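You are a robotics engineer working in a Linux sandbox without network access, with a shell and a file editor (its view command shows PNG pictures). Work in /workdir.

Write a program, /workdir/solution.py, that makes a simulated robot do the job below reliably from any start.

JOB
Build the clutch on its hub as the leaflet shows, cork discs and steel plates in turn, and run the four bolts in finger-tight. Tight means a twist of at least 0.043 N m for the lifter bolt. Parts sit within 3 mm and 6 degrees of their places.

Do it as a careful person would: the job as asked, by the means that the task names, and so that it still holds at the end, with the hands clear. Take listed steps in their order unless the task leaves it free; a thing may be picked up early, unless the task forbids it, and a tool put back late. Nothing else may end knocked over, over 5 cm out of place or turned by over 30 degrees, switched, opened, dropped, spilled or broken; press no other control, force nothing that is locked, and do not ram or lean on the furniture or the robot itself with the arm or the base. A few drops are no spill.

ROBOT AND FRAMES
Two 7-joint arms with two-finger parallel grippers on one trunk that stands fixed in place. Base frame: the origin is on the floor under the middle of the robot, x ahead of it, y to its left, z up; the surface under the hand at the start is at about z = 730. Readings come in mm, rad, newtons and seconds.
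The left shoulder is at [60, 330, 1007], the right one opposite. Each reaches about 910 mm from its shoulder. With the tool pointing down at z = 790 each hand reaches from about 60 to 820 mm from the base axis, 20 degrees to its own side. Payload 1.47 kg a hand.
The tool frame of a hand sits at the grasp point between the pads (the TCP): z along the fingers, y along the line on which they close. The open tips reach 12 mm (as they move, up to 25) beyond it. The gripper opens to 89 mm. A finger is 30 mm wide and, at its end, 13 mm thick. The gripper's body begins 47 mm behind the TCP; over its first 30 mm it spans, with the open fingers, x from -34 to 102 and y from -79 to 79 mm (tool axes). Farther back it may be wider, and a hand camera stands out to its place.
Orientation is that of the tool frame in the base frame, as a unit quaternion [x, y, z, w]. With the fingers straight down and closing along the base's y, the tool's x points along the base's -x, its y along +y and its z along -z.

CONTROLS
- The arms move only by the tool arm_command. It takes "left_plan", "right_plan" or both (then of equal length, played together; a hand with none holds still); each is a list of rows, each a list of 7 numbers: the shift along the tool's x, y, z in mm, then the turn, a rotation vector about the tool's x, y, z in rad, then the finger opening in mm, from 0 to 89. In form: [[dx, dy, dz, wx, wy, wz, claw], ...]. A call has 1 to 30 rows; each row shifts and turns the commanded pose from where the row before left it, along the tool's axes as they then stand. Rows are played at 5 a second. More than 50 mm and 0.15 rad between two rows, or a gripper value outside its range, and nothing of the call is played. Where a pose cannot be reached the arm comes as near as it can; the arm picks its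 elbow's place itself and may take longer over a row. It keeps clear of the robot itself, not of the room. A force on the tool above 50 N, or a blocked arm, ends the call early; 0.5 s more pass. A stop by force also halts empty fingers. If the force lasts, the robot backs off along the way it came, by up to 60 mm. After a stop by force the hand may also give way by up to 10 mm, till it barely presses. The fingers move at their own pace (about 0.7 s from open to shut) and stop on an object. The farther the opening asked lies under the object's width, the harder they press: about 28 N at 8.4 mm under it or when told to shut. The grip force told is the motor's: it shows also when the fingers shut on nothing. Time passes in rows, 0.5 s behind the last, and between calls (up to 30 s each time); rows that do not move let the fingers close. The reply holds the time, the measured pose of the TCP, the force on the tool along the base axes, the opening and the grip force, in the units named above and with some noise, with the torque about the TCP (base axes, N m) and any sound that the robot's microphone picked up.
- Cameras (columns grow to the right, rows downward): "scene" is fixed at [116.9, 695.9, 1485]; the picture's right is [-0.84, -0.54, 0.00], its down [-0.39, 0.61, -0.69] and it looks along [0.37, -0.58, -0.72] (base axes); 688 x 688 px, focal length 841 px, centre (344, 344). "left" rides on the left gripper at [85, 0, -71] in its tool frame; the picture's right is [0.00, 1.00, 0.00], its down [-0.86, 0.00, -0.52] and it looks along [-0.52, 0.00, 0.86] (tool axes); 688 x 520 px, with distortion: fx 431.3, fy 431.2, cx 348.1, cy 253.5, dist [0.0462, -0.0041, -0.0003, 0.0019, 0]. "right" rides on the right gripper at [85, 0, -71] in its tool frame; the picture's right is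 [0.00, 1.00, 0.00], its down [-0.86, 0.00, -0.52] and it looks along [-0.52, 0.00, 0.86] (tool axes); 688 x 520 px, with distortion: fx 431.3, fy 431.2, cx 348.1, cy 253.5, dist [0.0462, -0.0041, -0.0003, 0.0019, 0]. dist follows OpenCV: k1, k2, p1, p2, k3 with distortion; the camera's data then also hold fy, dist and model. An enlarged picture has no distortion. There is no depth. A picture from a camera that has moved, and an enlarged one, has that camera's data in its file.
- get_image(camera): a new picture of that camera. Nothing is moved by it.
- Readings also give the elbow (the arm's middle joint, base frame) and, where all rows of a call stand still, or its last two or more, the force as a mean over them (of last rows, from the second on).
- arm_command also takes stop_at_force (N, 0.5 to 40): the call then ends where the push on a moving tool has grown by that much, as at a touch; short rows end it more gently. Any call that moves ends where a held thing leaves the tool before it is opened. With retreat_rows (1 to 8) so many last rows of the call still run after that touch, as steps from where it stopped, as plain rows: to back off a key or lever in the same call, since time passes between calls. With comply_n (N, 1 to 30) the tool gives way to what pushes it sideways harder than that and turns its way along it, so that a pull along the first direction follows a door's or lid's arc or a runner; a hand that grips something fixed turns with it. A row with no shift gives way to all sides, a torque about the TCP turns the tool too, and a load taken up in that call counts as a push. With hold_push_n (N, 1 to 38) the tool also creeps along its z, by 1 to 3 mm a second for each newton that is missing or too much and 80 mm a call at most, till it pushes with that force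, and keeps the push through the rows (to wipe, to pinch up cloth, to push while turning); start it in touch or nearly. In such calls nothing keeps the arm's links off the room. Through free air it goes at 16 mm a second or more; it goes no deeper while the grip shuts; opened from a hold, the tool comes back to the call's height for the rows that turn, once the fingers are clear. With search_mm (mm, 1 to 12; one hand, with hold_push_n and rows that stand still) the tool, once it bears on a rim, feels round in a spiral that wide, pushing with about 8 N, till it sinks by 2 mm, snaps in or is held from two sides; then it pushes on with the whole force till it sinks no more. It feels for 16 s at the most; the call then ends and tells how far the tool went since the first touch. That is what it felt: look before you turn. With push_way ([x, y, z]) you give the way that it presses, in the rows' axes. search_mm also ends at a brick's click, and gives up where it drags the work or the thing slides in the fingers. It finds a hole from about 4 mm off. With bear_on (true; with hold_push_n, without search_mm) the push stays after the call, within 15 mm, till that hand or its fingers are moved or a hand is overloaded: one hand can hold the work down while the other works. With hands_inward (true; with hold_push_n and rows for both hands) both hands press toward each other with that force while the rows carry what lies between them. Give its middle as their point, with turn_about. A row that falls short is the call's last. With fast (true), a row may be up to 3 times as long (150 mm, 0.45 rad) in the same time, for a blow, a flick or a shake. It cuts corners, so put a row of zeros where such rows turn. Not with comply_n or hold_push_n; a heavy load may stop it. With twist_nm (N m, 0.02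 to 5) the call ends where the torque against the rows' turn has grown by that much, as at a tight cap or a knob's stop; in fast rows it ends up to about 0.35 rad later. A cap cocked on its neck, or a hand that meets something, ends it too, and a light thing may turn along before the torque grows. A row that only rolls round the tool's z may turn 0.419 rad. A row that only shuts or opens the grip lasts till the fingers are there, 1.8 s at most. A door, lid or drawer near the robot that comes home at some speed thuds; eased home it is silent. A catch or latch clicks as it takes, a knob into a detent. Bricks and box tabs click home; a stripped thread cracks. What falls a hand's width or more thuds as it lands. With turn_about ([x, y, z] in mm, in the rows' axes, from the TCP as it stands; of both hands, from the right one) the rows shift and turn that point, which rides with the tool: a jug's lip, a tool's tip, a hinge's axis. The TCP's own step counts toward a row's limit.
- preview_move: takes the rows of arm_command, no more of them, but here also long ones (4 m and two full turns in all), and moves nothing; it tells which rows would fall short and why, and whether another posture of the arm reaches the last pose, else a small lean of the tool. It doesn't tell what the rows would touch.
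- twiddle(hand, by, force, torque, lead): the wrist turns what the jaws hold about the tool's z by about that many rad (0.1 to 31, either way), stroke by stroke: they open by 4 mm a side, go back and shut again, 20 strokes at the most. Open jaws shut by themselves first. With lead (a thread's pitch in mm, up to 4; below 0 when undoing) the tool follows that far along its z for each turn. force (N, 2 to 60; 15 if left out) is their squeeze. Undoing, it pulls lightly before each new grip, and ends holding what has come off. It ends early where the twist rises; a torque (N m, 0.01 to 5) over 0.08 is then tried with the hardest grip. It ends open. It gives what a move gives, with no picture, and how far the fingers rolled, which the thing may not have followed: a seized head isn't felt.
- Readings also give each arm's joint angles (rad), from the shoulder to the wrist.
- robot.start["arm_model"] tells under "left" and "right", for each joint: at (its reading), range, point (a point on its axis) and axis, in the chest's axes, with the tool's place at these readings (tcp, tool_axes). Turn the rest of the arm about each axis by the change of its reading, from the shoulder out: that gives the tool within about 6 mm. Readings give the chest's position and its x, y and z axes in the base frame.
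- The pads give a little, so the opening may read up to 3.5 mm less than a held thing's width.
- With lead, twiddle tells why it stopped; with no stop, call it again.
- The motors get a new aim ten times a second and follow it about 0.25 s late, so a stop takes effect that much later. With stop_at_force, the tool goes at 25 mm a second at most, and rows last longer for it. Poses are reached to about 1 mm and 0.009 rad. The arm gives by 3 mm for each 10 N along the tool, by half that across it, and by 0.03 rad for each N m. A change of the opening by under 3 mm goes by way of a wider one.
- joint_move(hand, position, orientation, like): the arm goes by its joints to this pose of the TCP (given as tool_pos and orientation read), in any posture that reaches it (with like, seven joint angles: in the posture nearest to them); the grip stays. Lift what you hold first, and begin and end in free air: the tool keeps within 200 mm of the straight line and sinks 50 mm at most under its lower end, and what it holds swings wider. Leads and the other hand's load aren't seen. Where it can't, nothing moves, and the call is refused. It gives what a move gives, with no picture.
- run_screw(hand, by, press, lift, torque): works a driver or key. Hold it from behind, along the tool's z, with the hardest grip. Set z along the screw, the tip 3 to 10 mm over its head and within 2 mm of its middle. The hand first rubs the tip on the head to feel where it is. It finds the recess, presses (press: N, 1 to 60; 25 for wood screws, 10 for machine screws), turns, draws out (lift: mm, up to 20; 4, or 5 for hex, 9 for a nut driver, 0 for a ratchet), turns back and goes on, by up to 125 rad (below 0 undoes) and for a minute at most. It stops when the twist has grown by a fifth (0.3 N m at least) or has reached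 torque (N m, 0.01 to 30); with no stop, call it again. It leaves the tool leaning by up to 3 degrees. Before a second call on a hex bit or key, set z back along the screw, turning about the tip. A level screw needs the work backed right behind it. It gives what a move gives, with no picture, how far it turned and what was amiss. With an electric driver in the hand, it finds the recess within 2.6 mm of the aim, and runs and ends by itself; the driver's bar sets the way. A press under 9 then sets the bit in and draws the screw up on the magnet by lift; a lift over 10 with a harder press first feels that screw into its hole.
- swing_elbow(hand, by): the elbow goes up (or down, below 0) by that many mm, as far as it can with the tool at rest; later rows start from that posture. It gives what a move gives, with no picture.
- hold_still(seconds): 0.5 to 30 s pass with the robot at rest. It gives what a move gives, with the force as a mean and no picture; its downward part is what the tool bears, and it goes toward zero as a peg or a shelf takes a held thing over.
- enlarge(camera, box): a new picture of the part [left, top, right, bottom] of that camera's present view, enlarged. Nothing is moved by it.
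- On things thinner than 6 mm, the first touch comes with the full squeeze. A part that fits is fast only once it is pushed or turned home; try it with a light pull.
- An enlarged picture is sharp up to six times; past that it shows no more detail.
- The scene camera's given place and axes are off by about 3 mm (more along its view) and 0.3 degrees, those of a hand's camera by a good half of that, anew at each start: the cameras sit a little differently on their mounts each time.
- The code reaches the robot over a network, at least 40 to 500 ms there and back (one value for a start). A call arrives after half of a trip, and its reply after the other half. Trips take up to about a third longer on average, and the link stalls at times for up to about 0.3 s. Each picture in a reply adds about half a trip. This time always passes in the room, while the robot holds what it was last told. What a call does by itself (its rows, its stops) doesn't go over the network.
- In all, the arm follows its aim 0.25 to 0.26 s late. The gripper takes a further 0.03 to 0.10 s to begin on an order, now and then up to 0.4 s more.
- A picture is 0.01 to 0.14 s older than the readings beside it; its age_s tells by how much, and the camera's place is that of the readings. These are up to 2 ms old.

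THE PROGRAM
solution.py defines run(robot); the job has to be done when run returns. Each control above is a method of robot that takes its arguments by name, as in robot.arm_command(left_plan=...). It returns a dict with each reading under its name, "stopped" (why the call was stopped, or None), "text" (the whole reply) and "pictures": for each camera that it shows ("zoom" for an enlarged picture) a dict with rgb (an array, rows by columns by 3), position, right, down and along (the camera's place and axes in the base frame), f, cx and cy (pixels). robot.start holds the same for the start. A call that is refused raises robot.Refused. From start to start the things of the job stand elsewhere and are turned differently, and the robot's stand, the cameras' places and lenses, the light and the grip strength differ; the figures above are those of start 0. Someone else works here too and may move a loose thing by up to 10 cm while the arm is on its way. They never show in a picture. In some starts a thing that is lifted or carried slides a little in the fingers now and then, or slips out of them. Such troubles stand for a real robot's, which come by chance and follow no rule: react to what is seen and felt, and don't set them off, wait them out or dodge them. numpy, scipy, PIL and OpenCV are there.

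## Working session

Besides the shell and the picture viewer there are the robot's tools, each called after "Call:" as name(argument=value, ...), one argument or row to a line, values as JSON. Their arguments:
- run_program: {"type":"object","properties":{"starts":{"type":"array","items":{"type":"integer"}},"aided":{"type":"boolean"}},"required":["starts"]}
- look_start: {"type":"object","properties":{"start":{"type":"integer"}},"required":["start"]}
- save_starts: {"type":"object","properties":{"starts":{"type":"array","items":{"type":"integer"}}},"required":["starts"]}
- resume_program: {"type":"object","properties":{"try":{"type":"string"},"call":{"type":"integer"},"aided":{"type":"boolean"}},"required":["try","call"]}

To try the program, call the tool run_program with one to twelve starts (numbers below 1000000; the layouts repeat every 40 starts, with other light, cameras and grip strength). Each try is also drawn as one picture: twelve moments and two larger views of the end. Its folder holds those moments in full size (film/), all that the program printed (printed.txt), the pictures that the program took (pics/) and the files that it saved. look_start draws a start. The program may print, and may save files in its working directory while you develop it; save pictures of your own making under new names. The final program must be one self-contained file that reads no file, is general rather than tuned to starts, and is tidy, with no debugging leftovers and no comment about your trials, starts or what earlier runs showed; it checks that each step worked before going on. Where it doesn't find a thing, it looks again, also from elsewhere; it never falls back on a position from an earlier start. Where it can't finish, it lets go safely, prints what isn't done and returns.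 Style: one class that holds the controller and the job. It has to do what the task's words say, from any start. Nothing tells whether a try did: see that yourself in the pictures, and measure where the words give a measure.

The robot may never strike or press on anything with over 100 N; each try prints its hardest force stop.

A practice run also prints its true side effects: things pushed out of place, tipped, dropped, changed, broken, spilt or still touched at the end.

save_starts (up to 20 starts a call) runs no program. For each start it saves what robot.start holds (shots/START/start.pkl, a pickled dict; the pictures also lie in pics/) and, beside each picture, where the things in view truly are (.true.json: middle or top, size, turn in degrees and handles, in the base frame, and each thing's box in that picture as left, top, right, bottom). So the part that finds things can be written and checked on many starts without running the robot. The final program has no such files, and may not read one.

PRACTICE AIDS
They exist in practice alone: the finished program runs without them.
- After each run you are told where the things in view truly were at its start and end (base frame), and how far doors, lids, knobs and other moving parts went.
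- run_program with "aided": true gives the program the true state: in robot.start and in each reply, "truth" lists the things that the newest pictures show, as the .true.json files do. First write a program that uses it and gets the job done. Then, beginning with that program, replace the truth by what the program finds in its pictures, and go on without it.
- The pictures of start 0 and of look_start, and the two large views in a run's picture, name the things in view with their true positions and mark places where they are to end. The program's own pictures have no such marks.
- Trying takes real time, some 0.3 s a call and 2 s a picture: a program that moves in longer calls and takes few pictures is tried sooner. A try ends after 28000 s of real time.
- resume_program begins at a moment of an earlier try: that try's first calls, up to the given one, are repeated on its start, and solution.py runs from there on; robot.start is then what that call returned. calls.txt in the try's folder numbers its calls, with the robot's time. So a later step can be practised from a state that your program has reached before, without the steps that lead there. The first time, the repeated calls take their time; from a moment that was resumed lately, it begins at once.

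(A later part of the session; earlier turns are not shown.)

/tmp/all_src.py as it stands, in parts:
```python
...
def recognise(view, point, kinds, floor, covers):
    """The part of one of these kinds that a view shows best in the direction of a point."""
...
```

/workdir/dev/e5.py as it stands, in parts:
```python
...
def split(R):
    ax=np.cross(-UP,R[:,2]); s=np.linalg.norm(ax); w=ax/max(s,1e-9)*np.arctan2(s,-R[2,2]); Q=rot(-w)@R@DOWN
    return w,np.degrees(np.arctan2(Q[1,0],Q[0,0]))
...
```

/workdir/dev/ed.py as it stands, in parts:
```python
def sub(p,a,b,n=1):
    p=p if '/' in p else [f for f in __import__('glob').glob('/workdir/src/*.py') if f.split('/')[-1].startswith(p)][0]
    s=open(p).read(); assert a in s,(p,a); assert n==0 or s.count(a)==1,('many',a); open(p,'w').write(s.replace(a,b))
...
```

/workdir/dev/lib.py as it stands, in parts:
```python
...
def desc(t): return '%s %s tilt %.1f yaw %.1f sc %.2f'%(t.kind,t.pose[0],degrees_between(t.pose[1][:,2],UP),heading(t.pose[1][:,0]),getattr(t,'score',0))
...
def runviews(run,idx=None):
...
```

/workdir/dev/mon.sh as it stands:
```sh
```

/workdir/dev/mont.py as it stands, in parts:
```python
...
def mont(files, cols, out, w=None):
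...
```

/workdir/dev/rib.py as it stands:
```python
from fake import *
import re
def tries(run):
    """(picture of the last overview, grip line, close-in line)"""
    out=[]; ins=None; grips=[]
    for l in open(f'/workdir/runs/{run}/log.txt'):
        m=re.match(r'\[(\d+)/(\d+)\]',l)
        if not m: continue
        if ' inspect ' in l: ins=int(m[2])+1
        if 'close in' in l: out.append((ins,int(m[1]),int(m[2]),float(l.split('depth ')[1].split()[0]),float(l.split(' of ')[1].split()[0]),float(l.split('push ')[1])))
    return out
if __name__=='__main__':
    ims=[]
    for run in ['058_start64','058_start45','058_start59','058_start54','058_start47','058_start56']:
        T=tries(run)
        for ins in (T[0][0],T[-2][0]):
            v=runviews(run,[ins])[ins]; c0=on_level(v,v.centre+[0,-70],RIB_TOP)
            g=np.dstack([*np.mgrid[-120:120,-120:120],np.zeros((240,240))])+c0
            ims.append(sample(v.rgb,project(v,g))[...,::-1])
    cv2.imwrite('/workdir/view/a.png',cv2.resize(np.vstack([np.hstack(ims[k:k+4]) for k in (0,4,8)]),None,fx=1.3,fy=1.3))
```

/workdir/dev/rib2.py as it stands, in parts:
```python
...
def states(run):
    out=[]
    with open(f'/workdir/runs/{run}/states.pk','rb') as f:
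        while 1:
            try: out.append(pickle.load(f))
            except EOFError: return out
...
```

```bash
cd /workdir; cat src/q_job.py; cat dev/build.py dev/hooks.py dev/fake.py dev/why.py dev/reg.py
```

```text
    # --------------------------------------------------------- clearing a way

    def free_spots(self, radius, near):
        """Places on the bench with room for a part, flat ones close to a point first."""
        taken = footprint(np.vstack([skin(thing) for thing in [self.hub, *self.loose]]), 6) | ~self.area
        room, flat = (CELL * cv2.distanceTransform(np.uint8(mask), cv2.DIST_L2, 3)[::8, ::8] for mask in (~taken, self.plain))
        cost = norm(GRID[::8, ::8] - near[:2]) / 100 + 3 * (flat < radius) + np.maximum(0, radius + 50 - room) / 10
        fits = room > radius + 15
        return GRID[::8, ::8][fits][np.argsort(cost[fits])]

    def park(self, hand):
        """Sets the load down on a free spot of the bench, or failing that where it is."""
        load, obstacles = self.load[hand], self.obstacles(hand)
        start = compose(self.tool(hand), load.held)
        level = swing(start[1][:, 2], UP) @ start[1]
        spots = self.free_spots(SHAPES[load.kind].radius, (start[0] + self.hub.pose[0]) / 2)
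        poses = (compose((np.r_[spot, RIB_TOP + 8], about_z(yaw) @ level), inverse(load.held))
                 for spot, yaw in product(spots[:120:3], (0, 45, -45, 90, -90)))
        poses = (pose for pose in poses if self.room(moved(pose, np.r_[-12 * UP, 0, 0, 0]), obstacles, load.width + 9) > 6
                 and self.strain(hand, pose, obstacles) is not None)
        any(self.travel(hand, pose) for pose in islice(poses, 5))
        self.shift(hand, (TABLE - 1 - self.lowest(hand, self.aim[hand])) * UP, 2, stop_at_force=3)
        if self.holds(hand):
            self.loose.append(Record(kind=load.kind, pose=compose(self.tool(hand), load.held), failures=0,
                                     doubt=spread(2, 3, 5, 3)))
            log('PARKED', desc(self.loose[-1]))  #D
        self.let_go(hand, load.width + 9)
        self.shift(hand, 30 * UP, 6)

    def shove_choices(self, thing):
        """The shoves that an arm can give a thing, each with its hand and its cost."""
        obstacles = self.surroundings(thing)
        near = obstacles[norm(obstacles[:, :3] - middle(thing)) < 260]
        shoves = sorted(shoves_for(thing, near, self.hub), key=lambda shove: shove.cost + 3 * self.tries_at(shove.start))
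        for shove in shoves:
            position, axes = shove.start
            stops = [(position + offset, axes) for offset in
                     (*np.outer(np.linspace(0, shove.length, 8), shove.way), *np.outer((-20, -DRAW_BACK), axes[:, 2]))]
            if all(self.room(stop, near, shove.opening, floor=BASE_TOP + 2) > 0.7 for stop in stops):
                for hand in HANDS:
                    strains = [self.strain(hand, stop, obstacles) for stop in (stops[0], stops[7], self.lifted(hand, stops[-1]))]
                    if None not in strains:
                        yield shove.cost + 3 * self.tries_at(shove.start) + 0.5 * max(strains), hand, shove

    def shove(self, thing):
        """Pushes a thing with the side of a finger to where it can be gripped; tells whether it got at it."""
        for _, hand, shove in sorted(islice(self.shove_choices(thing), 12), key=itemgetter(0))[:5]:
            position, axes = shove.start
            log('SHOVE', hand, desc(thing), 'rel', middle(thing) - self.hub.pose[0], 'way', shove.way, shove.length, 'z', axes[:, 2], 'cost %.1f' % shove.cost)  #D
            self.tried.append(shove.start)
            self.make_way_for(hand)
            self.set_claw(hand, shove.opening)
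            if not self.travel(hand, (position - DRAW_BACK * axes[:, 2], axes)):
                continue
            if norm(position - self.hub.pose[0]) < 130:
                position = position + self.see_hub(hand, self.look(hand))[0].pose[0] - self.hub.pose[0]
            if not self.slide(hand, (position, axes), 3, stop_at_force=4):
                self.shift(hand, -1.5 * axes[:, 2], 2)
            if norm(self.aim[hand][0] - position) < 7:
                self.shift(hand, shove.length * shove.way, 3, stop_at_force=12)
                log('  shoved', self.aim[hand][0] - position)  #D
                thing.pose = (thing.pose[0] + shove.way * ((self.aim[hand][0] - position) @ shove.way - 5), thing.pose[1])
                self.shift(hand, -3 * shove.way, 3)
            self.shift(hand, -DRAW_BACK * axes[:, 2], 6, stop_at_force=12)
            thing.failures = 0
            self.look_at(thing)
            return True
        log('NO SHOVE', desc(thing))  #D
        return False

    def clear_under_flange(self, kind):
        """Finds all four parts of a kind and brings out those that cannot be gripped under the flange."""
        for _ in range(8):
            self.search(kind, len(POSTS))
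            stuck = [thing for thing in self.of_kind(kind) if self.off_axis(thing) < FLANGE + 14 and not self.best_grip(thing)]
            if not stuck:
                break
            if self.look_at(stuck[0]):
                self.shove(stuck[0])

    # --------------------------------------------------------------- fetching

    def off_axis(self, thing):
        return norm((middle(thing) - self.hub.pose[0])[:2])

    def look_at(self, thing):
        """Takes stock close to a thing; tells whether it is still there."""
        place = middle(thing)
        if thing.kind in SLIM and self.off_axis(thing) < FLANGE + 6 and self.height_of(thing) < FLANGE_TOP:
            self.peek_under(heading(place - self.hub.pose[0]))
        else:
            self.inspect(place, CLOSE_VIEW)
        if any(other is thing for other in self.loose):
            return True
        if not any(norm(middle(other) - place) < 40 for other in self.of_kind(thing.kind)):
            self.inspect(place, OVERVIEW)
        return False

    def is_on_hub(self, thing):
        return self.height_of(thing) > FLANGE_TOP - 2

    def effort(self, thing):
        """How hard a part is to take; one that is left on the hub comes before all others."""
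        return (8 * any(lies_on(other, thing) for other in self.loose) - 3 * any(lies_on(thing, other) for other in self.loose)
                - 1000 * self.is_on_hub(thing) + thing.failures + self.off_axis(thing) / 200)

    def top_of_pile(self, thing):
        for _ in range(4):
            thing = next((other for other in self.loose if lies_on(other, thing)), thing)
        return thing

    def fetch(self, kind):
        """Picks up a part of a kind, first clearing what is in its way; gives the hand that holds it, or None."""
        for _ in range(14):
            if not self.search(kind, 1):
                break
            wanted = min(self.of_kind(kind), key=self.effort)
            if not self.look_at(wanted):
                continue
            thing = self.top_of_pile(wanted)
            choice = self.best_grip(thing)
            thing.failures += 1
            if (choice is None or thing.failures > 3 and thing.kind not in ROUND) and self.shove(thing):
                continue
            if choice is None and thing is not wanted:
                thing, choice = wanted, self.best_grip(wanted)
            if choice is None:
                wanted.failures += 5
            elif self.pick_up(choice[0], thing, choice[1]):
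                if thing.kind == kind:
                    return choice[0]
                self.park(choice[0])
        return None

    # --------------------------------------------------------------- building

    def see_on_hub(self, hand, kind, place):
        """The part that has been let go over a place, with its pose taken against the hub, or None."""
        if not self.view_from(hand, self.hub.pose[0] + DRUM_TOP * UP, 220, (62, 72, 52)):
            return None
        points = skin(self.hub)
        view = self.look(hand, points[points[:, 2] > BASE_TOP + 15], 10)
        seat = Record(kind=kind, pose=compose(self.hub.pose, place))
        hub = fit(view, "hub", self.hub.pose, spread(1.5, 1.5, 0.3, 0.3), [seat, *self.built])
        rises = np.arange(0, (DRUM_TOP if kind in RINGS else POST_TOP) + 4 - place[0][2], 6)
        found = max((fit(view, kind, compose(hub.pose, (place[0] + rise * UP, place[1])), spread(1, 3, 4, 2),
                         [hub], kind == "spring") for rise in rises), key=attrgetter("score"))
        log('RESULT', desc(found), to_local(hub.pose, found.pose[0]), 'for', place[0], 'hub %.2f' % hub.score)  #D
        found.pose, found.failures = compose(self.hub.pose, compose(inverse(hub.pose), found.pose)), 0
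        return found if found.score > LIKELY else None

    def misfit(self, part, place):
        """How far a part is from its place: sideways and upward in mm, tilt and twist in degrees."""
        offset, axes = compose(inverse(compose(self.hub.pose, place)), part.pose)
        twist = 0 if part.kind in SLIM else wrap(heading(axes[:, 0]), SHAPES[part.kind].period)
        return np.array([norm(offset[:2]), offset[2], degrees_between(axes[:, 2], UP), twist])

    def settle(self, hand, part, twist):
        """Presses lightly on both sides of a disc or plate on the drum and turns it back by its twist.

        One finger meets its high side first and draws it outward, off the rim of the drum.
        """
        self.set_claw(hand, 85)
        high = heading(-part.pose[1][:, 2])
        obstacles, over = self.obstacles(hand), self.hub.pose[0] + (DRUM_TOP + 14 + tip_reach(85)) * UP
        poses = [(over, hand_axes(high + side + aside, 0)) for aside, side in product((0, 25, -25), (90, -90))]
        if any(self.travel(hand, pose) for pose in poses if self.strain(hand, pose, obstacles) is not None):
            self.shift(hand, (self.height_of(part) - DRUM_TOP - 14) * UP, 2, stop_at_force=3)
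            x, y, _ = 0.5 * spoke(high) @ self.aim[hand][1]
            rolls = [np.radians(twist) / 4] * 4 if abs(twist) > 2.5 else [0.04, -0.04, -0.04, 0.04]
            rows = [(x, y, 0)] * 3 + [(0, 0, roll) for roll in rolls] + [(-x, -y, 0)] * 3
            self.play(hand, [[dx, dy, 0, 0, 0, roll, 85] for dx, dy, roll in rows], hold_push_n=3)
            self.shift(hand, (over[2] - self.aim[hand][0][2]) * UP, 5)

    def seat(self, hand, kind, place):
        """Checks the part that has been let go and helps it down; tells whether it is in its place."""
        for attempt in range(7):
            part = self.see_on_hub(hand, kind, place) or self.see_on_hub(hand, kind, place)
            if part is None:
                return False
            miss = self.misfit(part, place)
            if (abs(miss) < (2.4, 2.2, 4.5, 4.5)).all():
                self.built.append(part)
                return True
            log('MISFIT', miss)  #D
            if miss[1] < -2.2 and kind in RINGS:
                return False
            if kind not in RINGS or miss[0] > 4 or attempt == 6:
                break
            self.settle(hand, part, miss[3])
        part.doubt = spread(1.5, 1.5, 2, 2)
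        self.loose.append(part)
        return False

    def tighten(self, hand, place):
        """Runs in the bolt that has been let go in its post; tells whether it is there."""
        bolt = Record(kind="bolt", pose=compose(self.hub.pose, place), seen=False, tight=False)
        self.built.append(bolt)
        for worker in (hand, hand, *without(HANDS, hand)):
            self.make_way_for(worker)
            bolt.tight = self.run_in(worker, bolt)
            if bolt.tight:
                break
        if not bolt.seen:
            self.built.pop()
        return bolt.seen

    def add_part(self, kind, place):
        """Fetches a part and fits it; tells whether it is in its place."""
        for _ in range(8):
            hand = self.fetch(kind)
            if hand is None:
                return False
            turned = self.put_on(hand, place)
            if turned is None and self.holds(hand):
                self.setbacks.append((hand, kind))
                self.park(hand)
                continue
            spot = to_world(self.tool(hand), self.load[hand].held[0])
            if self.has_lost(hand): log('LOST', kind, spot, 'rel', spot - self.hub.pose[0])  #D
            self.let_go(hand, self.load[hand].width + RELEASE)
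            self.shift(hand, 25 * UP, 8)
            over_hub = turned is not None and norm((spot - self.hub.pose[0])[:2]) < FLANGE
            if over_hub and (self.tighten(hand, turned) if kind == "bolt" else self.seat(hand, kind, turned)):
                return True
            self.inspect(np.r_[spot[:2], TABLE], 330)
        return False

    def build(self):
        """Builds the clutch; gives what is not done, or None."""
        for hand in HANDS:
            self.swing_to(hand, self.rest_pose(hand), self.posture(hand, self.rest_pose(hand)))
            self.set_claw(hand, WIDE_OPEN)
            self.calibrate(hand)
        if not self.find_hub():
            return "the hub was not found, so nothing is built"
        self.survey()
        for t in sorted(self.loose, key=attrgetter('kind')): log('LOOSE', middle(t), desc(t))  #D
        return self.follow_leaflet()

    def follow_leaflet(self):
        for number, (kind, position) in list(enumerate(STEPS))[len(self.built):]:
            log('STEP', number, kind, self.state['t'], 'cpu %.0f' % _time.process_time())  #D
            if kind == "star":
                self.clear_under_flange("bolt")
            if not self.add_part(kind, (np.array(position, float), np.eye(3))):
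                return "these parts are not fitted: " + ", ".join(NAMES[name] for name, _ in STEPS[number:])
        slack = sum(part.kind == "bolt" and not part.tight for part in self.built)
        return f"{slack} of the bolts did not come tight" if slack else None

    def work(self):
        """Does the job, then empties the hands and takes them clear."""
        try:
            undone = self.build()
        except self.robot.Refused as refusal:
            undone = f"the work was broken off with {len(self.built)} of {len(STEPS)} parts fitted ({refusal})"
        for hand in HANDS:
            if self.load[hand]:
                self.park(hand)
            self.rest(hand)
        print(f"Not done: {undone}." if undone else "The clutch is built and its four bolts are finger-tight.")


def run(robot):
    Clutch(robot).work()
import glob,sys,re
src=''.join(open(f).read() for f in sorted(glob.glob('/workdir/src/*.py')))
if sys.argv[1:]==['final']:
    src=''.join(l for l in src.splitlines(True) if not l.rstrip().endswith('#D'))
else:
    src+=open('/workdir/dev/hooks.py').read()
    for a in sys.argv[1:]:
        if ':' in a: src=src.replace('RESUME = None','RESUME = (%r, %s)'%tuple(a.split(':')))
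        else: src+='\n\n'+open(f'/workdir/dev/{a}.py').read()
open('/workdir/solution.py','w').write(src); compile(src,'solution.py','exec'); print(len(src.splitlines()),'lines')


# ---- development hooks (not part of the final program)
import zlib as _zlib, pickle as _pk, os as _os, time as _time
np.set_printoptions(precision=2, suppress=True, linewidth=200, legacy='1.25')
_LOG = open('log.txt', 'a', buffering=1) if _os.path.basename(_os.getcwd()) not in ('dev', 'workdir') else None
_N = [0, 0]
RESUME = None
def log(*a):
    print('[%d/%d]' % tuple(_N), *a, file=_LOG)
def desc(t): return '%s %s tilt %.1f yaw %.1f sc %.2f' % (t.kind, t.pose[0], degrees_between(t.pose[1][:, 2], UP), heading(t.pose[1][:, 0]), getattr(t, 'score', 0))
def _hook():
    call, picture, init = Clutch.call, Clutch.picture, Clutch.__init__
    last = [None]
    def call2(self, control, **k):
        self._q = {h: self.joints(h) for h in HANDS}
        if last[0] not in (None, 'enlarge'):
            with open('states.pk', 'ab') as f: _pk.dump((_N[0], _zlib.compress(_pk.dumps({a: b for a, b in self.__dict__.items() if a not in ('robot', 'state', 'views')}), 1)), f)
        r = call(self, control, **k); _N[0] += 1; last[0] = control
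        if r.get('stopped'): log(control, 'STOP', r['stopped'].split(';')[0].split('(the readings')[0][:110].replace('the force on the tool changed by as much as was asked', 'touch'))
        for key in r:
            if 'sound' in key or 'heard' in key: log('SOUND', r[key])
        if control == 'joint_move':
            q = np.array(r[k['hand'] + '_joint angles'])
            if abs(q - k['like']).max() > 0.3: log('JOINTS DIFFER', np.degrees(q).round(), 'asked', np.degrees(k['like']).round(), r[k['hand'] + '_tool_pos'], r[k['hand'] + '_elbow'])
        if control == 'twiddle' or 'search_mm' in k: log(' | '.join(l for l in r['text'].split('\n') if not l.startswith(('left', 'right', 'chest', 't:')))[:420])
        return r
    def picture2(self, hand, box=(0, 0, *FRAME)):
        v = picture(self, hand, box); _N[1] += 1
        d = dict(png=cv2.imencode('.jpg', v.rgb[..., ::-1], [1, 97, cv2.IMWRITE_JPEG_SAMPLING_FACTOR, cv2.IMWRITE_JPEG_SAMPLING_FACTOR_444])[1], pose=v.pose, tool=v.tool, focal=v.focal, centre=v.centre, hand=hand, opening=self.opening(hand), n=tuple(_N), aim=self.aim[hand], measured=self.measured(hand), q=self.state[hand + '_joint angles'], truth=self.state.get('truth'))
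        with open('views.pk', 'ab') as f: _pk.dump(d, f)
        return v
    def init2(self, robot):
        if 'arm_model' not in robot.start: robot.start['arm_model'] = _pk.load(open('/workdir/runs/007_start0/arm.pkl', 'rb'))
        extra = 'chest position' not in robot.start
        if extra: robot.start.update(robot.hold_still(seconds=.5))
        init(self, robot)
        if RESUME:
            _N[0] = RESUME[1] + extra; path = '/workdir/runs/%s/states.pk' % RESUME[0]
            if _os.path.exists(path):
                with open(path, 'rb') as f:
                    while True:
                        try: n, d = _pk.load(f)
                        except EOFError: break
                        if n <= RESUME[1]: keep = d
                    self.__dict__.update(_pk.loads(_zlib.decompress(keep) if keep[0] == 0x78 else keep))
                for h in HANDS:
                    if norm(self.aim[h][0] - self.measured(h)[0]) > 3: self.aim[h] = self.measured(h)
    Clutch.call, Clutch.picture, Clutch.__init__ = call2, picture2, init2
_hook()
from lib import *
def fake(start=0):
    S=pickle.load(open(f'/workdir/shots/{start}/start.pkl','rb')); S['arm_model']=pickle.load(open('/workdir/runs/007_start0/arm.pkl','rb')); c=Clutch(Record(start=S,Refused=ValueError))
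    def swing_to(hand,pose,angles):
        c.aim[hand]=pose; c.state[hand+'_joint angles']=angles; c.state[hand+'_tool_pos']=pose[0]; c.state[hand+'_orientation']=Rotation.from_matrix(pose[1]).as_quat(); return True
    def set_claw(hand,o,rows=1): c.state[hand+'_opening']=o; c.claw[hand]=o
    c.swing_to=swing_to; c.set_claw=set_claw; c.calibrate=lambda h:0
    return c
def restore(run,call=None):
    c=fake(); d0=None
    with open(glob.glob(f'/workdir/runs/{run}*/states.pk')[0] if not os.path.exists(f'/workdir/runs/{run}') else f'/workdir/runs/{run}/states.pk','rb') as f:
        while 1:
            try: n,d=pickle.load(f)
            except EOFError: break
            if call is None or n<=call: d0=d
    c.__dict__.update(pickle.loads(__import__('zlib').decompress(d0) if d0[0]==0x78 else d0))
    for h in HANDS:
        q=c.__dict__.get('_q',{}).get(h); q=c.posture(h,c.aim[h]) if q is None else q
        c.swing_to(h,c.aim[h],q); c.state[h+'_opening']=c.load[h].width if c.load[h] else c.claw[h]
    return c
from fake import *
import re
def why(c,hand,pose):
    obstacles=c.obstacles(hand)
    high, over, rest = c.lifted(hand, c.aim[hand]), c.lifted(hand, pose), c.rest_pose(hand)
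    P=dict(now=c.joints(hand),**{k:c.posture(hand,v) for k,v in dict(high=high,over=over,rest=rest,pose=pose).items()})
    for k,q in P.items(): print('   ',k,None if q is None else np.degrees(q).round())
    for a,b in (('now','high'),('high','over'),('high','rest'),('rest','over'),('over','pose')):
        if P[a] is None or P[b] is None: continue
        R=[];A=[];H=[]
        for s in np.linspace(0,1,9):
            q=P[a]+s*(P[b]-P[a]); p=arm_chain(c.arms[hand],q)[2]
            R.append(c.room(p,obstacles,c.opening(hand))); A.append(c.arm_room(hand,q,obstacles)+12); H.append(c.lowest(hand,p))
        print('   ',a,b,c.swing_is_clear(hand,P[a],P[b],obstacles),np.round(R),np.round(A),np.round(H))
if __name__=='__main__':
  for run,n in (('055_start22',128),('055_start22',172),('055_start9',125),('055_start9',163),('055_start0',616),('056_start22',0),('056_start1',0)):
    L=[l for l in open(f'/workdir/runs/{run}/log.txt') if 'NO TRAVEL' in l and (n==0 or l.startswith('[%d/'%n))][0]
    n=int(L[1:].split('/')[0]); print(run,L.strip())
    hand=L.split()[3]; p,z,x=[np.array(v.split(),float) for v in re.findall(r'\[([^\]/]*)\]',L)]
    z=unit(z); x=unit(x-z*(x@z)); c=restore(run,n)
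    why(c,hand,(p,np.c_[x,np.cross(z,x),z]))
from rib2 import *
import lib
bad=0;n=0;T=0;TF=0;nf=0
for run in sorted(os.path.basename(p) for p in glob.glob('/workdir/runs/058*'))[:8]:
    L=open(f'/workdir/runs/{run}/log.txt').read().split('\n'); S=states(run); jobs=[]
    for l,nx in zip(L,L[1:]):
        if 'STEP' in l: break
        m=re.match(r'\[(\d+)/(\d+)\]   hint (\w+) \[(.*?)\]',l)
        if m: jobs.append((int(m[1]),int(m[2]),m[3],np.array(m[4].split()+[PART_LEVEL],float),'NEW' in nx,l))
    V=runviews(run,[j[1] for j in jobs])
    for call,pic,kind,pt,new,l in jobs:
        if kind=='cork' or not new and nf>25: continue
        d=pickle.loads(zlib.decompress([s for k,s in S if k<=call][-1])); hub=d['hub']
        on_base=(abs(to_local(hub.pose,pt)[:2])<BASE_SIZE).all()
        t=time.time(); f=recognise(V[pic],pt,(kind,),BASE_TOP if on_base or kind not in SLIM else TABLE+3,[hub]); t=time.time()-t
        if new:
            n+=1;T+=t
            if not convincing(f,0.06): print(run,l,'NOW',desc(f),f.proof)
        else: nf+=1;TF+=t
print(n,T/n,nf,TF/nf)
```

```bash
cd /workdir; ls runs | tail -50; ls -la --time-style=full-iso runs/055_start0 | head -20; grep STEP runs/055_start0/log.txt; tail -3 runs/055_start0/log.txt; df -h /workdir | tail -1; cat dev/mon.sh; cat dev/lib.py dev/rib2.py dev/truth.py dev/show.py dev/ed.py
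```

```text
036_start0
037_start0
038_start0
039_start0
040_start0
041_start0
042_start0
043_start0
044_start0
045_start0
046_start0
047_start0
048_start0
049_start0
050_start0
051_start0
052_start0
053_start0
054_start13
054_start22
054_start3
054_start9
055_start0
055_start22
055_start9
056_start0
056_start1
056_start22
056_start9
057_start12
057_start13
057_start2
057_start22
057_start3
057_start6
057_start8
057_start9
058_start44
058_start45
058_start47
058_start50
058_start51
058_start54
058_start56
058_start57
058_start58
058_start59
058_start62
058_start64
059_start0
total 1360
drwxr-xr-x   2 agent agent    4096 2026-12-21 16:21:08.293556459 +0000 .
drwxr-xr-x 101 agent agent    4096 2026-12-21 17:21:48.189681905 +0000 ..
-rw-r--r--   1 agent agent   20390 1970-01-01 00:00:00.000000000 +0000 calls.txt
-rw-r--r--   1 agent agent 1176255 1970-01-01 00:00:00.000000000 +0000 film.png
-rw-r--r--   1 agent agent   76680 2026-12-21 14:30:00.270397965 +0000 log.txt
-rw-r--r--   1 agent agent      57 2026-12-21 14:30:04.290900285 +0000 printed.txt
-rw-r--r--   1 agent agent  100195 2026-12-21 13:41:26.343012531 +0000 solution.py
[108/88] STEP 0 cork 90.9 cpu 45
[137/98] STEP 1 steel 129.8 cpu 50
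[162/106] STEP 2 cork 161.9 cpu 55
[191/117] STEP 3 steel 197.0 cpu 61
[218/128] STEP 4 cork 239.4 cpu 73
[247/137] STEP 5 steel 276.5 cpu 78
[285/151] STEP 6 cork 330.4 cpu 90
[310/159] STEP 7 gold 360.6 cpu 94
[337/169] STEP 8 spring 397.2 cpu 101
[368/182] STEP 9 spring 433.9 cpu 107
[434/213] STEP 10 spring 505.4 cpu 121
[494/242] STEP 11 spring 573.6 cpu 139
[516/249] STEP 12 star 602.8 cpu 143
[548/262] STEP 13 bolt 636.9 cpu 147
[616/288] STEP 14 bolt 778.3 cpu 155
[699/316] STEP 15 bolt 950.1 cpu 171
[788/352] STEP 16 bolt 1173.2 cpu 184
[925/410]   bolt bolt [444.44 -39.76 798.43] tilt 0.4 yaw 49.3 sc 0.65 [ 15.01 -15.03  60.49] hub sc 0.62
[925/410] HEIGHT 60.5 hex -10.7 [-0.45  0.12  0.12] 1465.7
[926/410] travel left 1 [430. 330. 960.] [  0. -19.   0. 137.   0.  62.   0.]
/dev/vda        252G  3.8G   78G   5% /
import glob,pickle,sys,os,time,json
sys.path.insert(0,'/workdir/dev')
from mont import mont
_src=''.join(open(_f).read() for _f in sorted(glob.glob('/workdir/src/*.py'))); open('/tmp/all_src.py','w').write(_src); exec(compile(_src,'/tmp/all_src.py','exec'),globals())
np.set_printoptions(precision=2,suppress=True,linewidth=200)
def oldviews(run,tag):
    L=pickle.load(open(f'/workdir/runs/{run}/log.pkl','rb'))
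    return [make_view(l['pics']['zoom']) for l in L if l['name']=='enlarge' and l['tag']==tag]
def draw(view,things,im=None,sc=1,col=(0,255,0),covers=()):
    im=cv2.resize(view.rgb[...,::-1].copy(),None,fx=sc,fy=sc,interpolation=cv2.INTER_CUBIC) if im is None else im
    for t in things:
        P,T=outline(view,t.kind,t.pose,covers)
        for u in (project(view,P)+.5)*sc-.5: cv2.circle(im,(int(u[0]*16),int(u[1]*16)),14,col,-1,cv2.LINE_AA,4)
    return im
def desc(t): return '%s %s tilt %.1f yaw %.1f sc %.2f'%(t.kind,t.pose[0],degrees_between(t.pose[1][:,2],UP),heading(t.pose[1][:,0]),getattr(t,'score',0))
def pklviews(run,tag=None):
    out=[]
    for c in pickle.load(open(f'/workdir/runs/{run}/views.pkl','rb')):
        if tag is None or c['tag']==tag:
            c['rgb']=cv2.imdecode(c['png'],1)[...,::-1]; v=make_view(c); v.raw=c; out.append(v)
    return out
def runviews(run,idx=None):
    out={}; f=open(glob.glob(f'/workdir/runs/{run}*/views.pk')[0] if not os.path.exists(f'/workdir/runs/{run}') else f'/workdir/runs/{run}/views.pk','rb')
    while 1:
        try: d=pickle.load(f)
        except EOFError: break
        if idx is not None and d['n'][1] not in idx: continue
        rgb=np.ascontiguousarray(cv2.imdecode(d.pop('png'),1)[...,::-1]); v=Record(rgb=rgb,blurred={},free=np.ones(rgb.shape[:2],np.uint8),**d)
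        for block in hand_boxes(min(v.opening,89))[:6]:
            c=project(v,to_world(v.tool,box_corners(block+[[-.5],[.5]]))); cv2.fillConvexPoly(v.free,cv2.convexHull(np.rint(c).astype(np.int32)),0)
        out[d['n'][1]]=v
    return out
def show(run,idx,cols=4,w=480,out='/workdir/view/a.png'):
    V=runviews(run,idx); ims=[]
    for i,v in V.items():
        im=v.rgb[...,::-1].copy(); cv2.putText(im,'%d (%d)'%(i,v.n[0]),(8,30),0,1,(0,255,255),2); ims.append(im)
    mont(ims,cols,out,w)
def log(*a): print(*a)
from rib import *
import zlib
def states(run):
    out=[]
    with open(f'/workdir/runs/{run}/states.pk','rb') as f:
        while 1:
            try: out.append(pickle.load(f))
            except EOFError: return out
def ribs(plan,things,L=15):
    bare=plan.shown&~explained_by(plan,things,4)
    board=bare&(plan.blue|plan.green|plan.navy)
    way=np.exp(1j*np.angle(plan.edges[board].sum()))
    line=np.zeros((2*L+1,2*L+1),np.float32); d=np.sqrt(way)*1j*L
    cv2.line(line,(int(round(L-d.imag)),int(round(L-d.real))),(int(round(L+d.imag)),int(round(L+d.real))),1.0)
    s=cv2.filter2D(np.float32((plan.edges/way).real*board),-1,line); w=cv2.filter2D(np.float32(bare),-1,line)
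    return np.maximum(s/(w+3),0)
if __name__=='__main__':
  ims=[];R=[]
  for run in sorted(os.path.basename(p) for p in glob.glob('/workdir/runs/058*')):
    T=tries(run); S=states(run); V=runviews(run,[t[0] for t in T]+[t[2] for t in T])
    for ins,call,pic,depth,below,push in T:
        d=pickle.loads(zlib.decompress([s for n,s in S if n<=call-3][-1]))
        v=V[ins]; plan=plan_of(v,PART_LEVEL); m=ribs(plan,[d['hub']]+d['loose'])
        tool=V[pic].tool; o=V[pic].opening
        tips=to_world(tool,[(x,s*(o/2+y),tip_reach(o)) for x in range(-14,15,2) for y in (1,3,5,7,9) for s in (-1,1)])
        if degrees_between(tool[1][:,2],-UP)>20: continue
        val=m[cells_of(tips)]; short=depth<below-1.3 and push>1.2
        R.append((short,val.max(),np.sort(val)[-4],val.mean(),run[-2:],pic))
        if len(ims)<24 and (short or len(R)%3==0):
            c=np.array(cells_of(tool[0])).ravel(); im=np.dstack([np.uint8(np.clip(m*300,0,255))]*3)
            im[cells_of(tips)+(2 if short else 1,)]=255; ims.append(cv2.resize(np.pad(im,((50,50),(50,50),(0,0)))[c[0]:c[0]+100,c[1]:c[1]+100],None,fx=2,fy=2,interpolation=0))
  for k in (0,1): print(k,' '.join('%.2f/%.2f'%(r[1],r[3]) for r in sorted(R,key=lambda r:r[1]) if r[0]==k))
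  print([(r[4],r[5]) for r in R if r[0] and r[1]<0.3])
  cv2.imwrite('/workdir/view/a.png',np.vstack([np.hstack(ims[k:k+6]) for k in (0,6,12,18)]))
import json
def truth(s):
    T={}
    for c in ['scene','left','right']:
        for t in json.load(open(f'/workdir/shots/{s}/pics/000_{c}.true.json'))['things']:
            T[(t['name'],tuple(t['centre']))]=t
    return list(T.values())
from lib import *
idx=None if sys.argv[2]=='all' else [k for p in sys.argv[2].split(',') for k in (range(int(p.split('-')[0]),int(p.split('-')[1])+1) if '-' in p else [int(p)])]
show(sys.argv[1],idx,int(sys.argv[3]) if len(sys.argv)>3 else 4,int(sys.argv[4]) if len(sys.argv)>4 else 450)
def sub(p,a,b,n=1):
    p=p if '/' in p else [f for f in __import__('glob').glob('/workdir/src/*.py') if f.split('/')[-1].startswith(p)][0]
    s=open(p).read(); assert a in s,(p,a); assert n==0 or s.count(a)==1,('many',a); open(p,'w').write(s.replace(a,b))
def cut(p,a,b,new):
    p=p if '/' in p else [f for f in __import__('glob').glob('/workdir/src/*.py') if f.split('/')[-1].startswith(p)][0]
    s=open(p).read(); i=s.index(a); j=s.index(b,i) if b else len(s); open(p,'w').write(s[:i]+new+s[j:])
```

```bash
cd /workdir; for r in runs/058*; do echo $r; grep STEP $r/log.txt | tr '\n' ';'; echo; tail -1 $r/log.txt | cut -c1-100; stat -c '%w %y' $r/log.txt; done
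```

```text
runs/058_start44
[116/97] STEP 0 cork 353.7 cpu 284;[138/106] STEP 1 steel 402.7 cpu 305;[162/117] STEP 2 cork 452.8 cpu 326;
[186/127] travel left 0 [ 430.  470. 1000.] [-21. -15.   0. 127.  -0.  68. -21.]
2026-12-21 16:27:37.197569862 +0000 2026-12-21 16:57:38.185631932 +0000
runs/058_start45
[107/87] STEP 0 cork 266.3 cpu 205;[130/96] STEP 1 steel 314.9 cpu 216;[251/140] STEP 2 cork 601.5 cpu 347;
[296/157] travel left 0 [ 430.  470. 1000.] [-21. -15.   0. 127.   0.  68. -21.]
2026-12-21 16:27:33.965569750 +0000 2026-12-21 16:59:49.669636463 +0000
runs/058_start47
[100/81] STEP 0 cork 166.8 cpu 125;[123/90] STEP 1 steel 200.7 cpu 135;[312/192] STEP 2 cork 490.8 cpu 263;
[333/199] travel left 0 [ 430.  470. 1000.] [-21. -15.  -0. 127.  -0.  68. -21.]
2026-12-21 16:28:02.681570740 +0000 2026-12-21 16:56:04.733628711 +0000
runs/058_start50
[105/85] STEP 0 cork 223.6 cpu 171;[140/99] STEP 1 steel 293.2 cpu 199;[359/197] STEP 2 cork 720.3 cpu 391;
[384/207] travel left 0 [ 430.  470. 1000.] [-21. -16.  -0. 128.  -0.  68. -21.]
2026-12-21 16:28:06.701570879 +0000 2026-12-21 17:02:23.529641766 +0000
runs/058_start51
[110/91] STEP 0 cork 229.8 cpu 179;[135/101] STEP 1 steel 272.1 cpu 191;[201/130] STEP 2 cork 401.2 cpu 247;
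[226/140] travel left 0 [ 430.  470. 1000.] [-21. -15.  -0. 127.  -0.  68. -21.]
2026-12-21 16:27:33.969569751 +0000 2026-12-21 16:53:30.141623383 +0000
runs/058_start54
[117/98] STEP 0 cork 259.9 cpu 169;[171/121] STEP 1 steel 363.2 cpu 195;[198/133] STEP 2 cork 429.9 cpu 223;
[219/140] travel left 0 [ 430.  470. 1000.] [-21. -15.  -0. 127.   0.  68. -21.]
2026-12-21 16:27:36.645569843 +0000 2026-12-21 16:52:37.653621574 +0000
runs/058_start56
[97/77] STEP 0 cork 204.9 cpu 145;[118/85] STEP 1 steel 240.6 cpu 154;[140/93] STEP 2 cork 285.3 cpu 166;
[164/102] travel left 0 [ 430.  470. 1000.] [-21. -15.  -0. 127.  -0.  68. -21.]
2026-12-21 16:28:30.437571697 +0000 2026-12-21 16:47:57.269611911 +0000
runs/058_start57
[103/83] STEP 0 cork 238.2 cpu 188;[127/92] STEP 1 steel 279.3 cpu 199;[152/102] STEP 2 cork 316.4 cpu 211;
[187/116] travel left 0 [ 430.  470. 1000.] [-21. -15.  -0. 128.   0.  68. -21.]
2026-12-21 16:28:35.941571886 +0000 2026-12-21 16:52:24.029621105 +0000
runs/058_start58
[125/106] STEP 0 cork 377.6 cpu 331;[165/122] STEP 1 steel 445.3 cpu 355;[218/148] STEP 2 cork 573.5 cpu 435;
[245/159] travel left 0 [ 430.  470. 1000.] [-21. -15.  -0. 127.   0.  68. -21.]
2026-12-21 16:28:01.821570711 +0000 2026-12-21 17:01:57.129640856 +0000
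runs/058_start59
[110/91] STEP 0 cork 306.7 cpu 233;[132/100] STEP 1 steel 360.1 cpu 252;[268/168] STEP 2 cork 604.5 cpu 350;
[289/175] travel left 0 [ 430.  470. 1000.] [-21. -15.   0. 127.  -0.  68. -21.]
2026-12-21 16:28:04.381570799 +0000 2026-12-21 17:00:00.369636832 +0000
runs/058_start62
[108/87] STEP 0 cork 219.3 cpu 159;[130/96] STEP 1 steel 255.4 cpu 169;
[486/314] travel right 0 [ 430. -368. 1000.] [ -6. -20.   0. 131.  -0.  69.  -6.]
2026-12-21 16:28:30.401571696 +0000 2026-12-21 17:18:47.201675668 +0000
runs/058_start64
[104/85] STEP 0 cork 188.2 cpu 130;[266/156] STEP 1 steel 425.8 cpu 203;[289/165] STEP 2 cork 470.2 cpu 215;
[323/177] travel left 0 [ 430.  470. 1000.] [-21. -15.  -0. 127.   0.  68. -21.]
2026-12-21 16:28:33.785571812 +0000 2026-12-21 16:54:40.101625794 +0000
```

```bash
cd /workdir; grep -n '"star": shape' -A4 src_bak_1630/b_shapes.py; grep -h "hint star" runs/058*/log.txt runs/057*/log.txt | awk '{print $NF}' | sort | uniq -c | tr '\n' ' '; grep "hint star" runs/058_start45/log.txt runs/058_start51/log.txt | head -20; nproc; lscpu | grep -E "Model name|Thread|MHz"
```

```text
121:    "star": shape([wall(star_rim(), 0.4, 4.7),
122-                   edge(circle(10.45, 28), 7.5, 1, True), edge(circle(7, 20), 7.5, 1, True),
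123-                   *[edge(circle(5.5, 12, p, hole=True), 5) for p in POSTS]],
124-                  [(0, 0, 5, 13, 0, 8), *[(*p, 5.5, 8.5, 0, 5) for p in POSTS]], 90),
125-    "spring": shape([wall(circle(6.85, 24), 1.8, 20.2, True)], [(0, 0, 5.7, 8, 0, 22)], 360),
      1 0.19       1 0.20       1 0.21       1 0.27       1 0.43       2 0.47       1 0.50       1 0.52       1 0.53       1 0.55       1 0.63       1 0.66       2 0.71       1 0.74       4 0.75       1 0.76       1 0.77       2 0.78       3 0.80       1 0.85 runs/058_start45/log.txt:[44/35]   hint star [ 500. -280.] proof 0.45 star [ 500.32 -280.85  738.64] tilt 0.4 yaw -34.4 sc 0.47
runs/058_start45/log.txt:[54/43]   hint star [376.  68.] proof 0.78 star [376.01  68.85 732.84] tilt 6.9 yaw -30.3 sc 0.80
runs/058_start51/log.txt:[31/24]   hint star [ 594. -240.] proof 0.75 star [ 592.14 -239.98  737.86] tilt 17.3 yaw -9.7 sc 0.78
runs/058_start51/log.txt:[50/41]   hint star [ 416. -280.] proof 0.52 star [ 415.06 -281.67  740.21] tilt 0.1 yaw -28.0 sc 0.55
2bash: lscpu: command not found
```

```bash
cd /workdir/dev; cat > star1.py <<'EOF'
from rib2 import *
jobs=[]
for run in sorted(os.path.basename(p) for p in glob.glob('/workdir/runs/05[78]*')):
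    for l in open(f'/workdir/runs/{run}/log.txt'):
        m=re.match(r'\[(\d+)/(\d+)\]   hint star \[(.*?)\].*sc (.*)',l)
        if m: jobs.append((run,int(m[1]),int(m[2]),np.array(m[3].split()+[PART_LEVEL],float),float(m[4])))
D=[]
for run,call,pic,pt,sc in jobs:
    v=runviews(run,[pic])[pic]; d=pickle.loads(zlib.decompress([s for k,s in states(run) if k<=call][-1])) if run>'058' else None
    D.append((run,v,pt,sc,d['hub'] if d else None))
pickle.dump(D,open('/tmp/stars.pk','wb'))
ims=[]
for run,v,pt,sc,hub in D:
    im=v.rgb[...,::-1].copy(); cv2.putText(im,'%s %.2f'%(run[-7:],sc),(8,40),0,1.5,(0,255,255),3); ims.append(im)
mont(ims,6,'/workdir/view/a.png',260)
EOF
python3 star1.py
```

```text
(no output)
```

View /workdir/view/a.png

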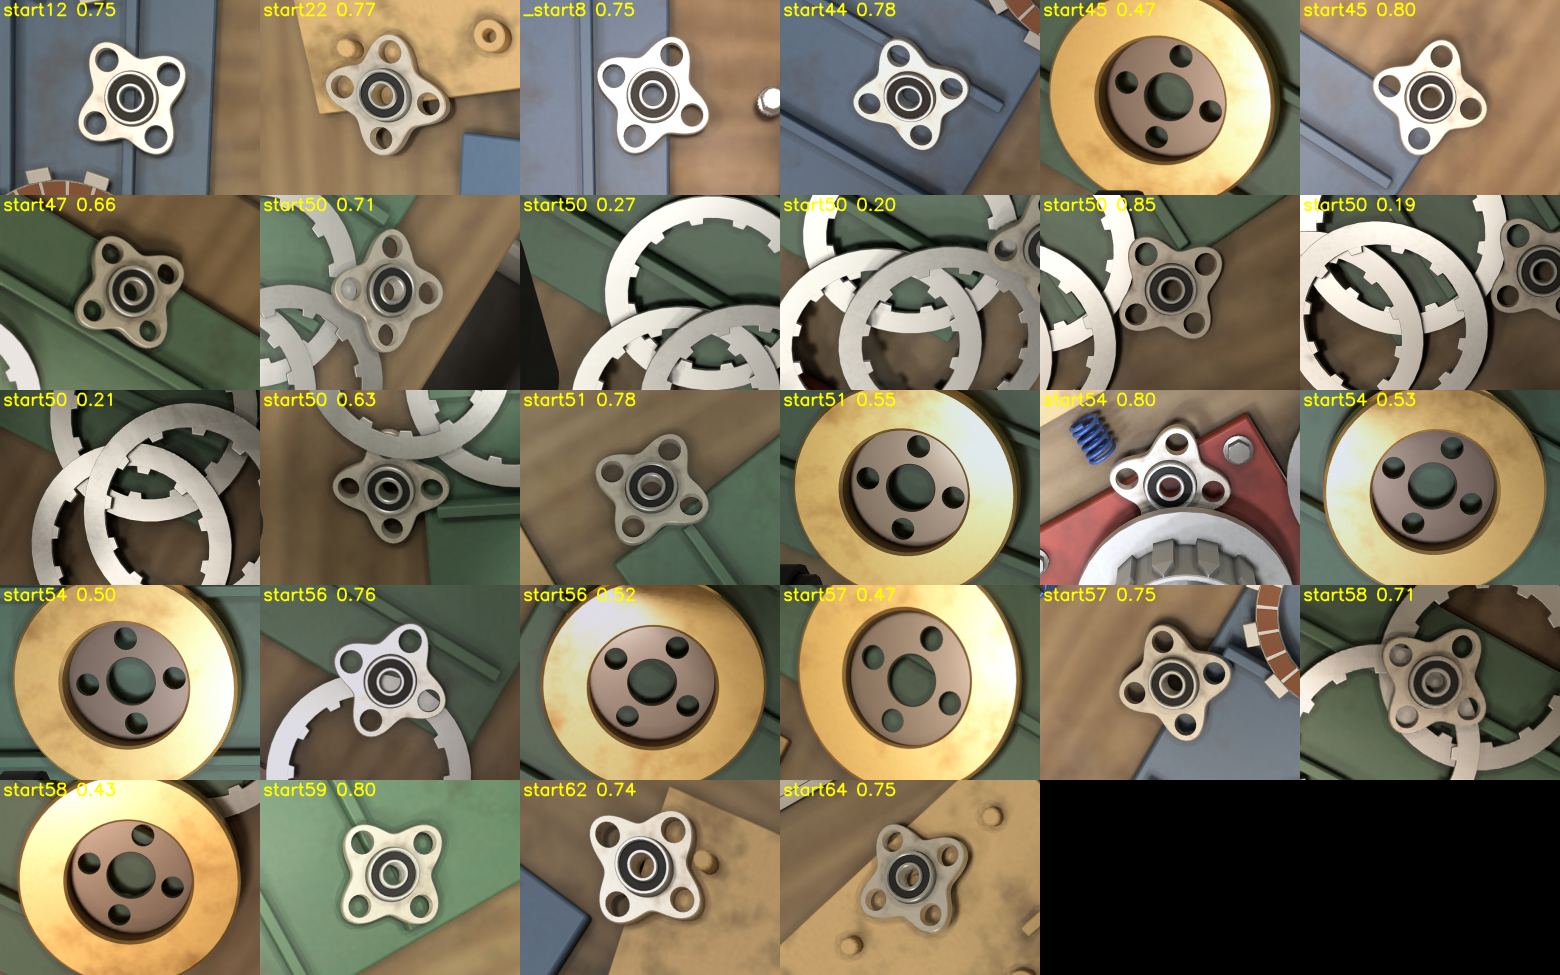

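```bash
cd /workdir/dev; cat > star2.py <<'EOF'
from rib2 import *
D=pickle.load(open('/tmp/stars.pk','rb'))
for run,v,pt,sc,hub in D:
    t=time.time(); f=recognise(v,pt,('star',),BASE_TOP,[hub] if hub else []); print(run,sc,desc(f),'proof %.2f'%f.proof,'%.2f s'%(time.time()-t))
EOF
python3 - <<'EOF'
from ed import *
sub('b_shapes',"[(0, 0, 5, 13, 0, 8), *[","[(0, 0, 5, 13, 0, 7.7), *[")
EOF
OPENBLAS_NUM_THREADS=1 python3 star2.py
```

```text
057_start12 0.75 star [506.68  10.98 741.38] tilt 0.8 yaw -12.8 sc 0.72 proof 0.70 0.14 s
057_start22 0.77 star [588.26  25.29 734.82] tilt 0.3 yaw 33.9 sc 0.82 proof 0.81 0.15 s
057_start8 0.75 star [430.59   9.06 734.63] tilt 0.2 yaw 19.5 sc 0.70 proof 0.66 0.12 s
058_start44 0.78 star [412.45 183.95 739.1 ] tilt 11.7 yaw -2.4 sc 0.78 proof 0.73 0.13 s
058_start45 0.47 star [ 499.4  -281.82  742.8 ] tilt 16.7 yaw -122.7 sc 0.30 proof 0.23 0.79 s
058_start45 0.8 star [375.96  68.89 732.83] tilt 7.4 yaw -30.2 sc 0.77 proof 0.76 0.12 s
058_start47 0.66 star [ 575.31 -468.67  737.87] tilt 11.5 yaw 10.8 sc 0.70 proof 0.66 0.14 s
058_start50 0.71 star [ 284.17 -269.38  735.74] tilt 13.6 yaw -16.8 sc 0.77 proof 0.73 0.15 s
058_start50 0.27 star [ 372.32 -234.45  744.59] tilt 17.8 yaw 179.5 sc 0.20 proof 0.15 0.87 s
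058_start50 0.2 star [ 331.47 -216.97  744.47] tilt 17.1 yaw -119.6 sc 0.24 proof 0.11 0.53 s
058_start50 0.85 star [ 321.75 -328.6   734.26] tilt 8.4 yaw -39.9 sc 0.84 proof 0.78 0.12 s
058_start50 0.19 star [ 338.49 -277.18  738.11] tilt 2.8 yaw -0.0 sc 0.21 proof 0.11 0.65 s
058_start50 0.21 star [ 358.68 -240.35  744.65] tilt 24.6 yaw -122.1 sc 0.23 proof 0.12 0.74 s
058_start50 0.63 star [ 313.82 -331.96  732.74] tilt 6.4 yaw -43.4 sc 0.71 proof 0.67 0.14 s
058_start51 0.78 star [ 592.22 -240.28  735.81] tilt 16.0 yaw -9.7 sc 0.82 proof 0.79 0.13 s
058_start51 0.55 star [ 414.82 -282.25  741.6 ] tilt 0.7 yaw 62.1 sc 0.48 proof 0.43 0.84 s
058_start54 0.8 star [ 479.75 -146.84  737.72] tilt 0.7 yaw 6.1 sc 0.82 proof 0.81 0.13 s
058_start54 0.53 star [ 529.7  -390.48  742.49] tilt 1.6 yaw 49.7 sc 0.42 proof 0.37 1.16 s
058_start54 0.5 star [ 529.76 -389.58  741.68] tilt 0.6 yaw -40.6 sc 0.45 proof 0.42 0.90 s
058_start56 0.76 star [ 298.73 -162.51  738.27] tilt 2.1 yaw -41.2 sc 0.73 proof 0.69 0.15 s
058_start56 0.52 star [ 464.18 -323.17  738.86] tilt 6.1 yaw 41.2 sc 0.44 proof 0.40 0.92 s
058_start57 0.47 star [ 444.09 -227.85  743.43] tilt 27.1 yaw 134.2 sc 0.30 proof 0.26 0.89 s
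058_start57 0.75 star [581.59 190.35 733.54] tilt 9.3 yaw 0.6 sc 0.80 proof 0.76 0.19 s
058_start58 0.71 star [ 494.84 -442.78  744.28] tilt 2.4 yaw 37.3 sc 0.79 proof 0.75 0.16 s
058_start58 0.43 star [ 328.17 -278.93  744.49] tilt 35.6 yaw -25.2 sc 0.37 proof 0.31 1.05 s
058_start59 0.8 star [ 433.44 -300.77  741.19] tilt 1.2 yaw -30.2 sc 0.81 proof 0.80 0.17 s
058_start62 0.74 star [589.31  24.66 735.36] tilt 0.1 yaw 33.9 sc 0.78 proof 0.76 0.20 s
058_start64 0.75 star [689.68 -20.61 741.44] tilt 15.4 yaw -45.7 sc 0.81 proof 0.78 0.14 s
```

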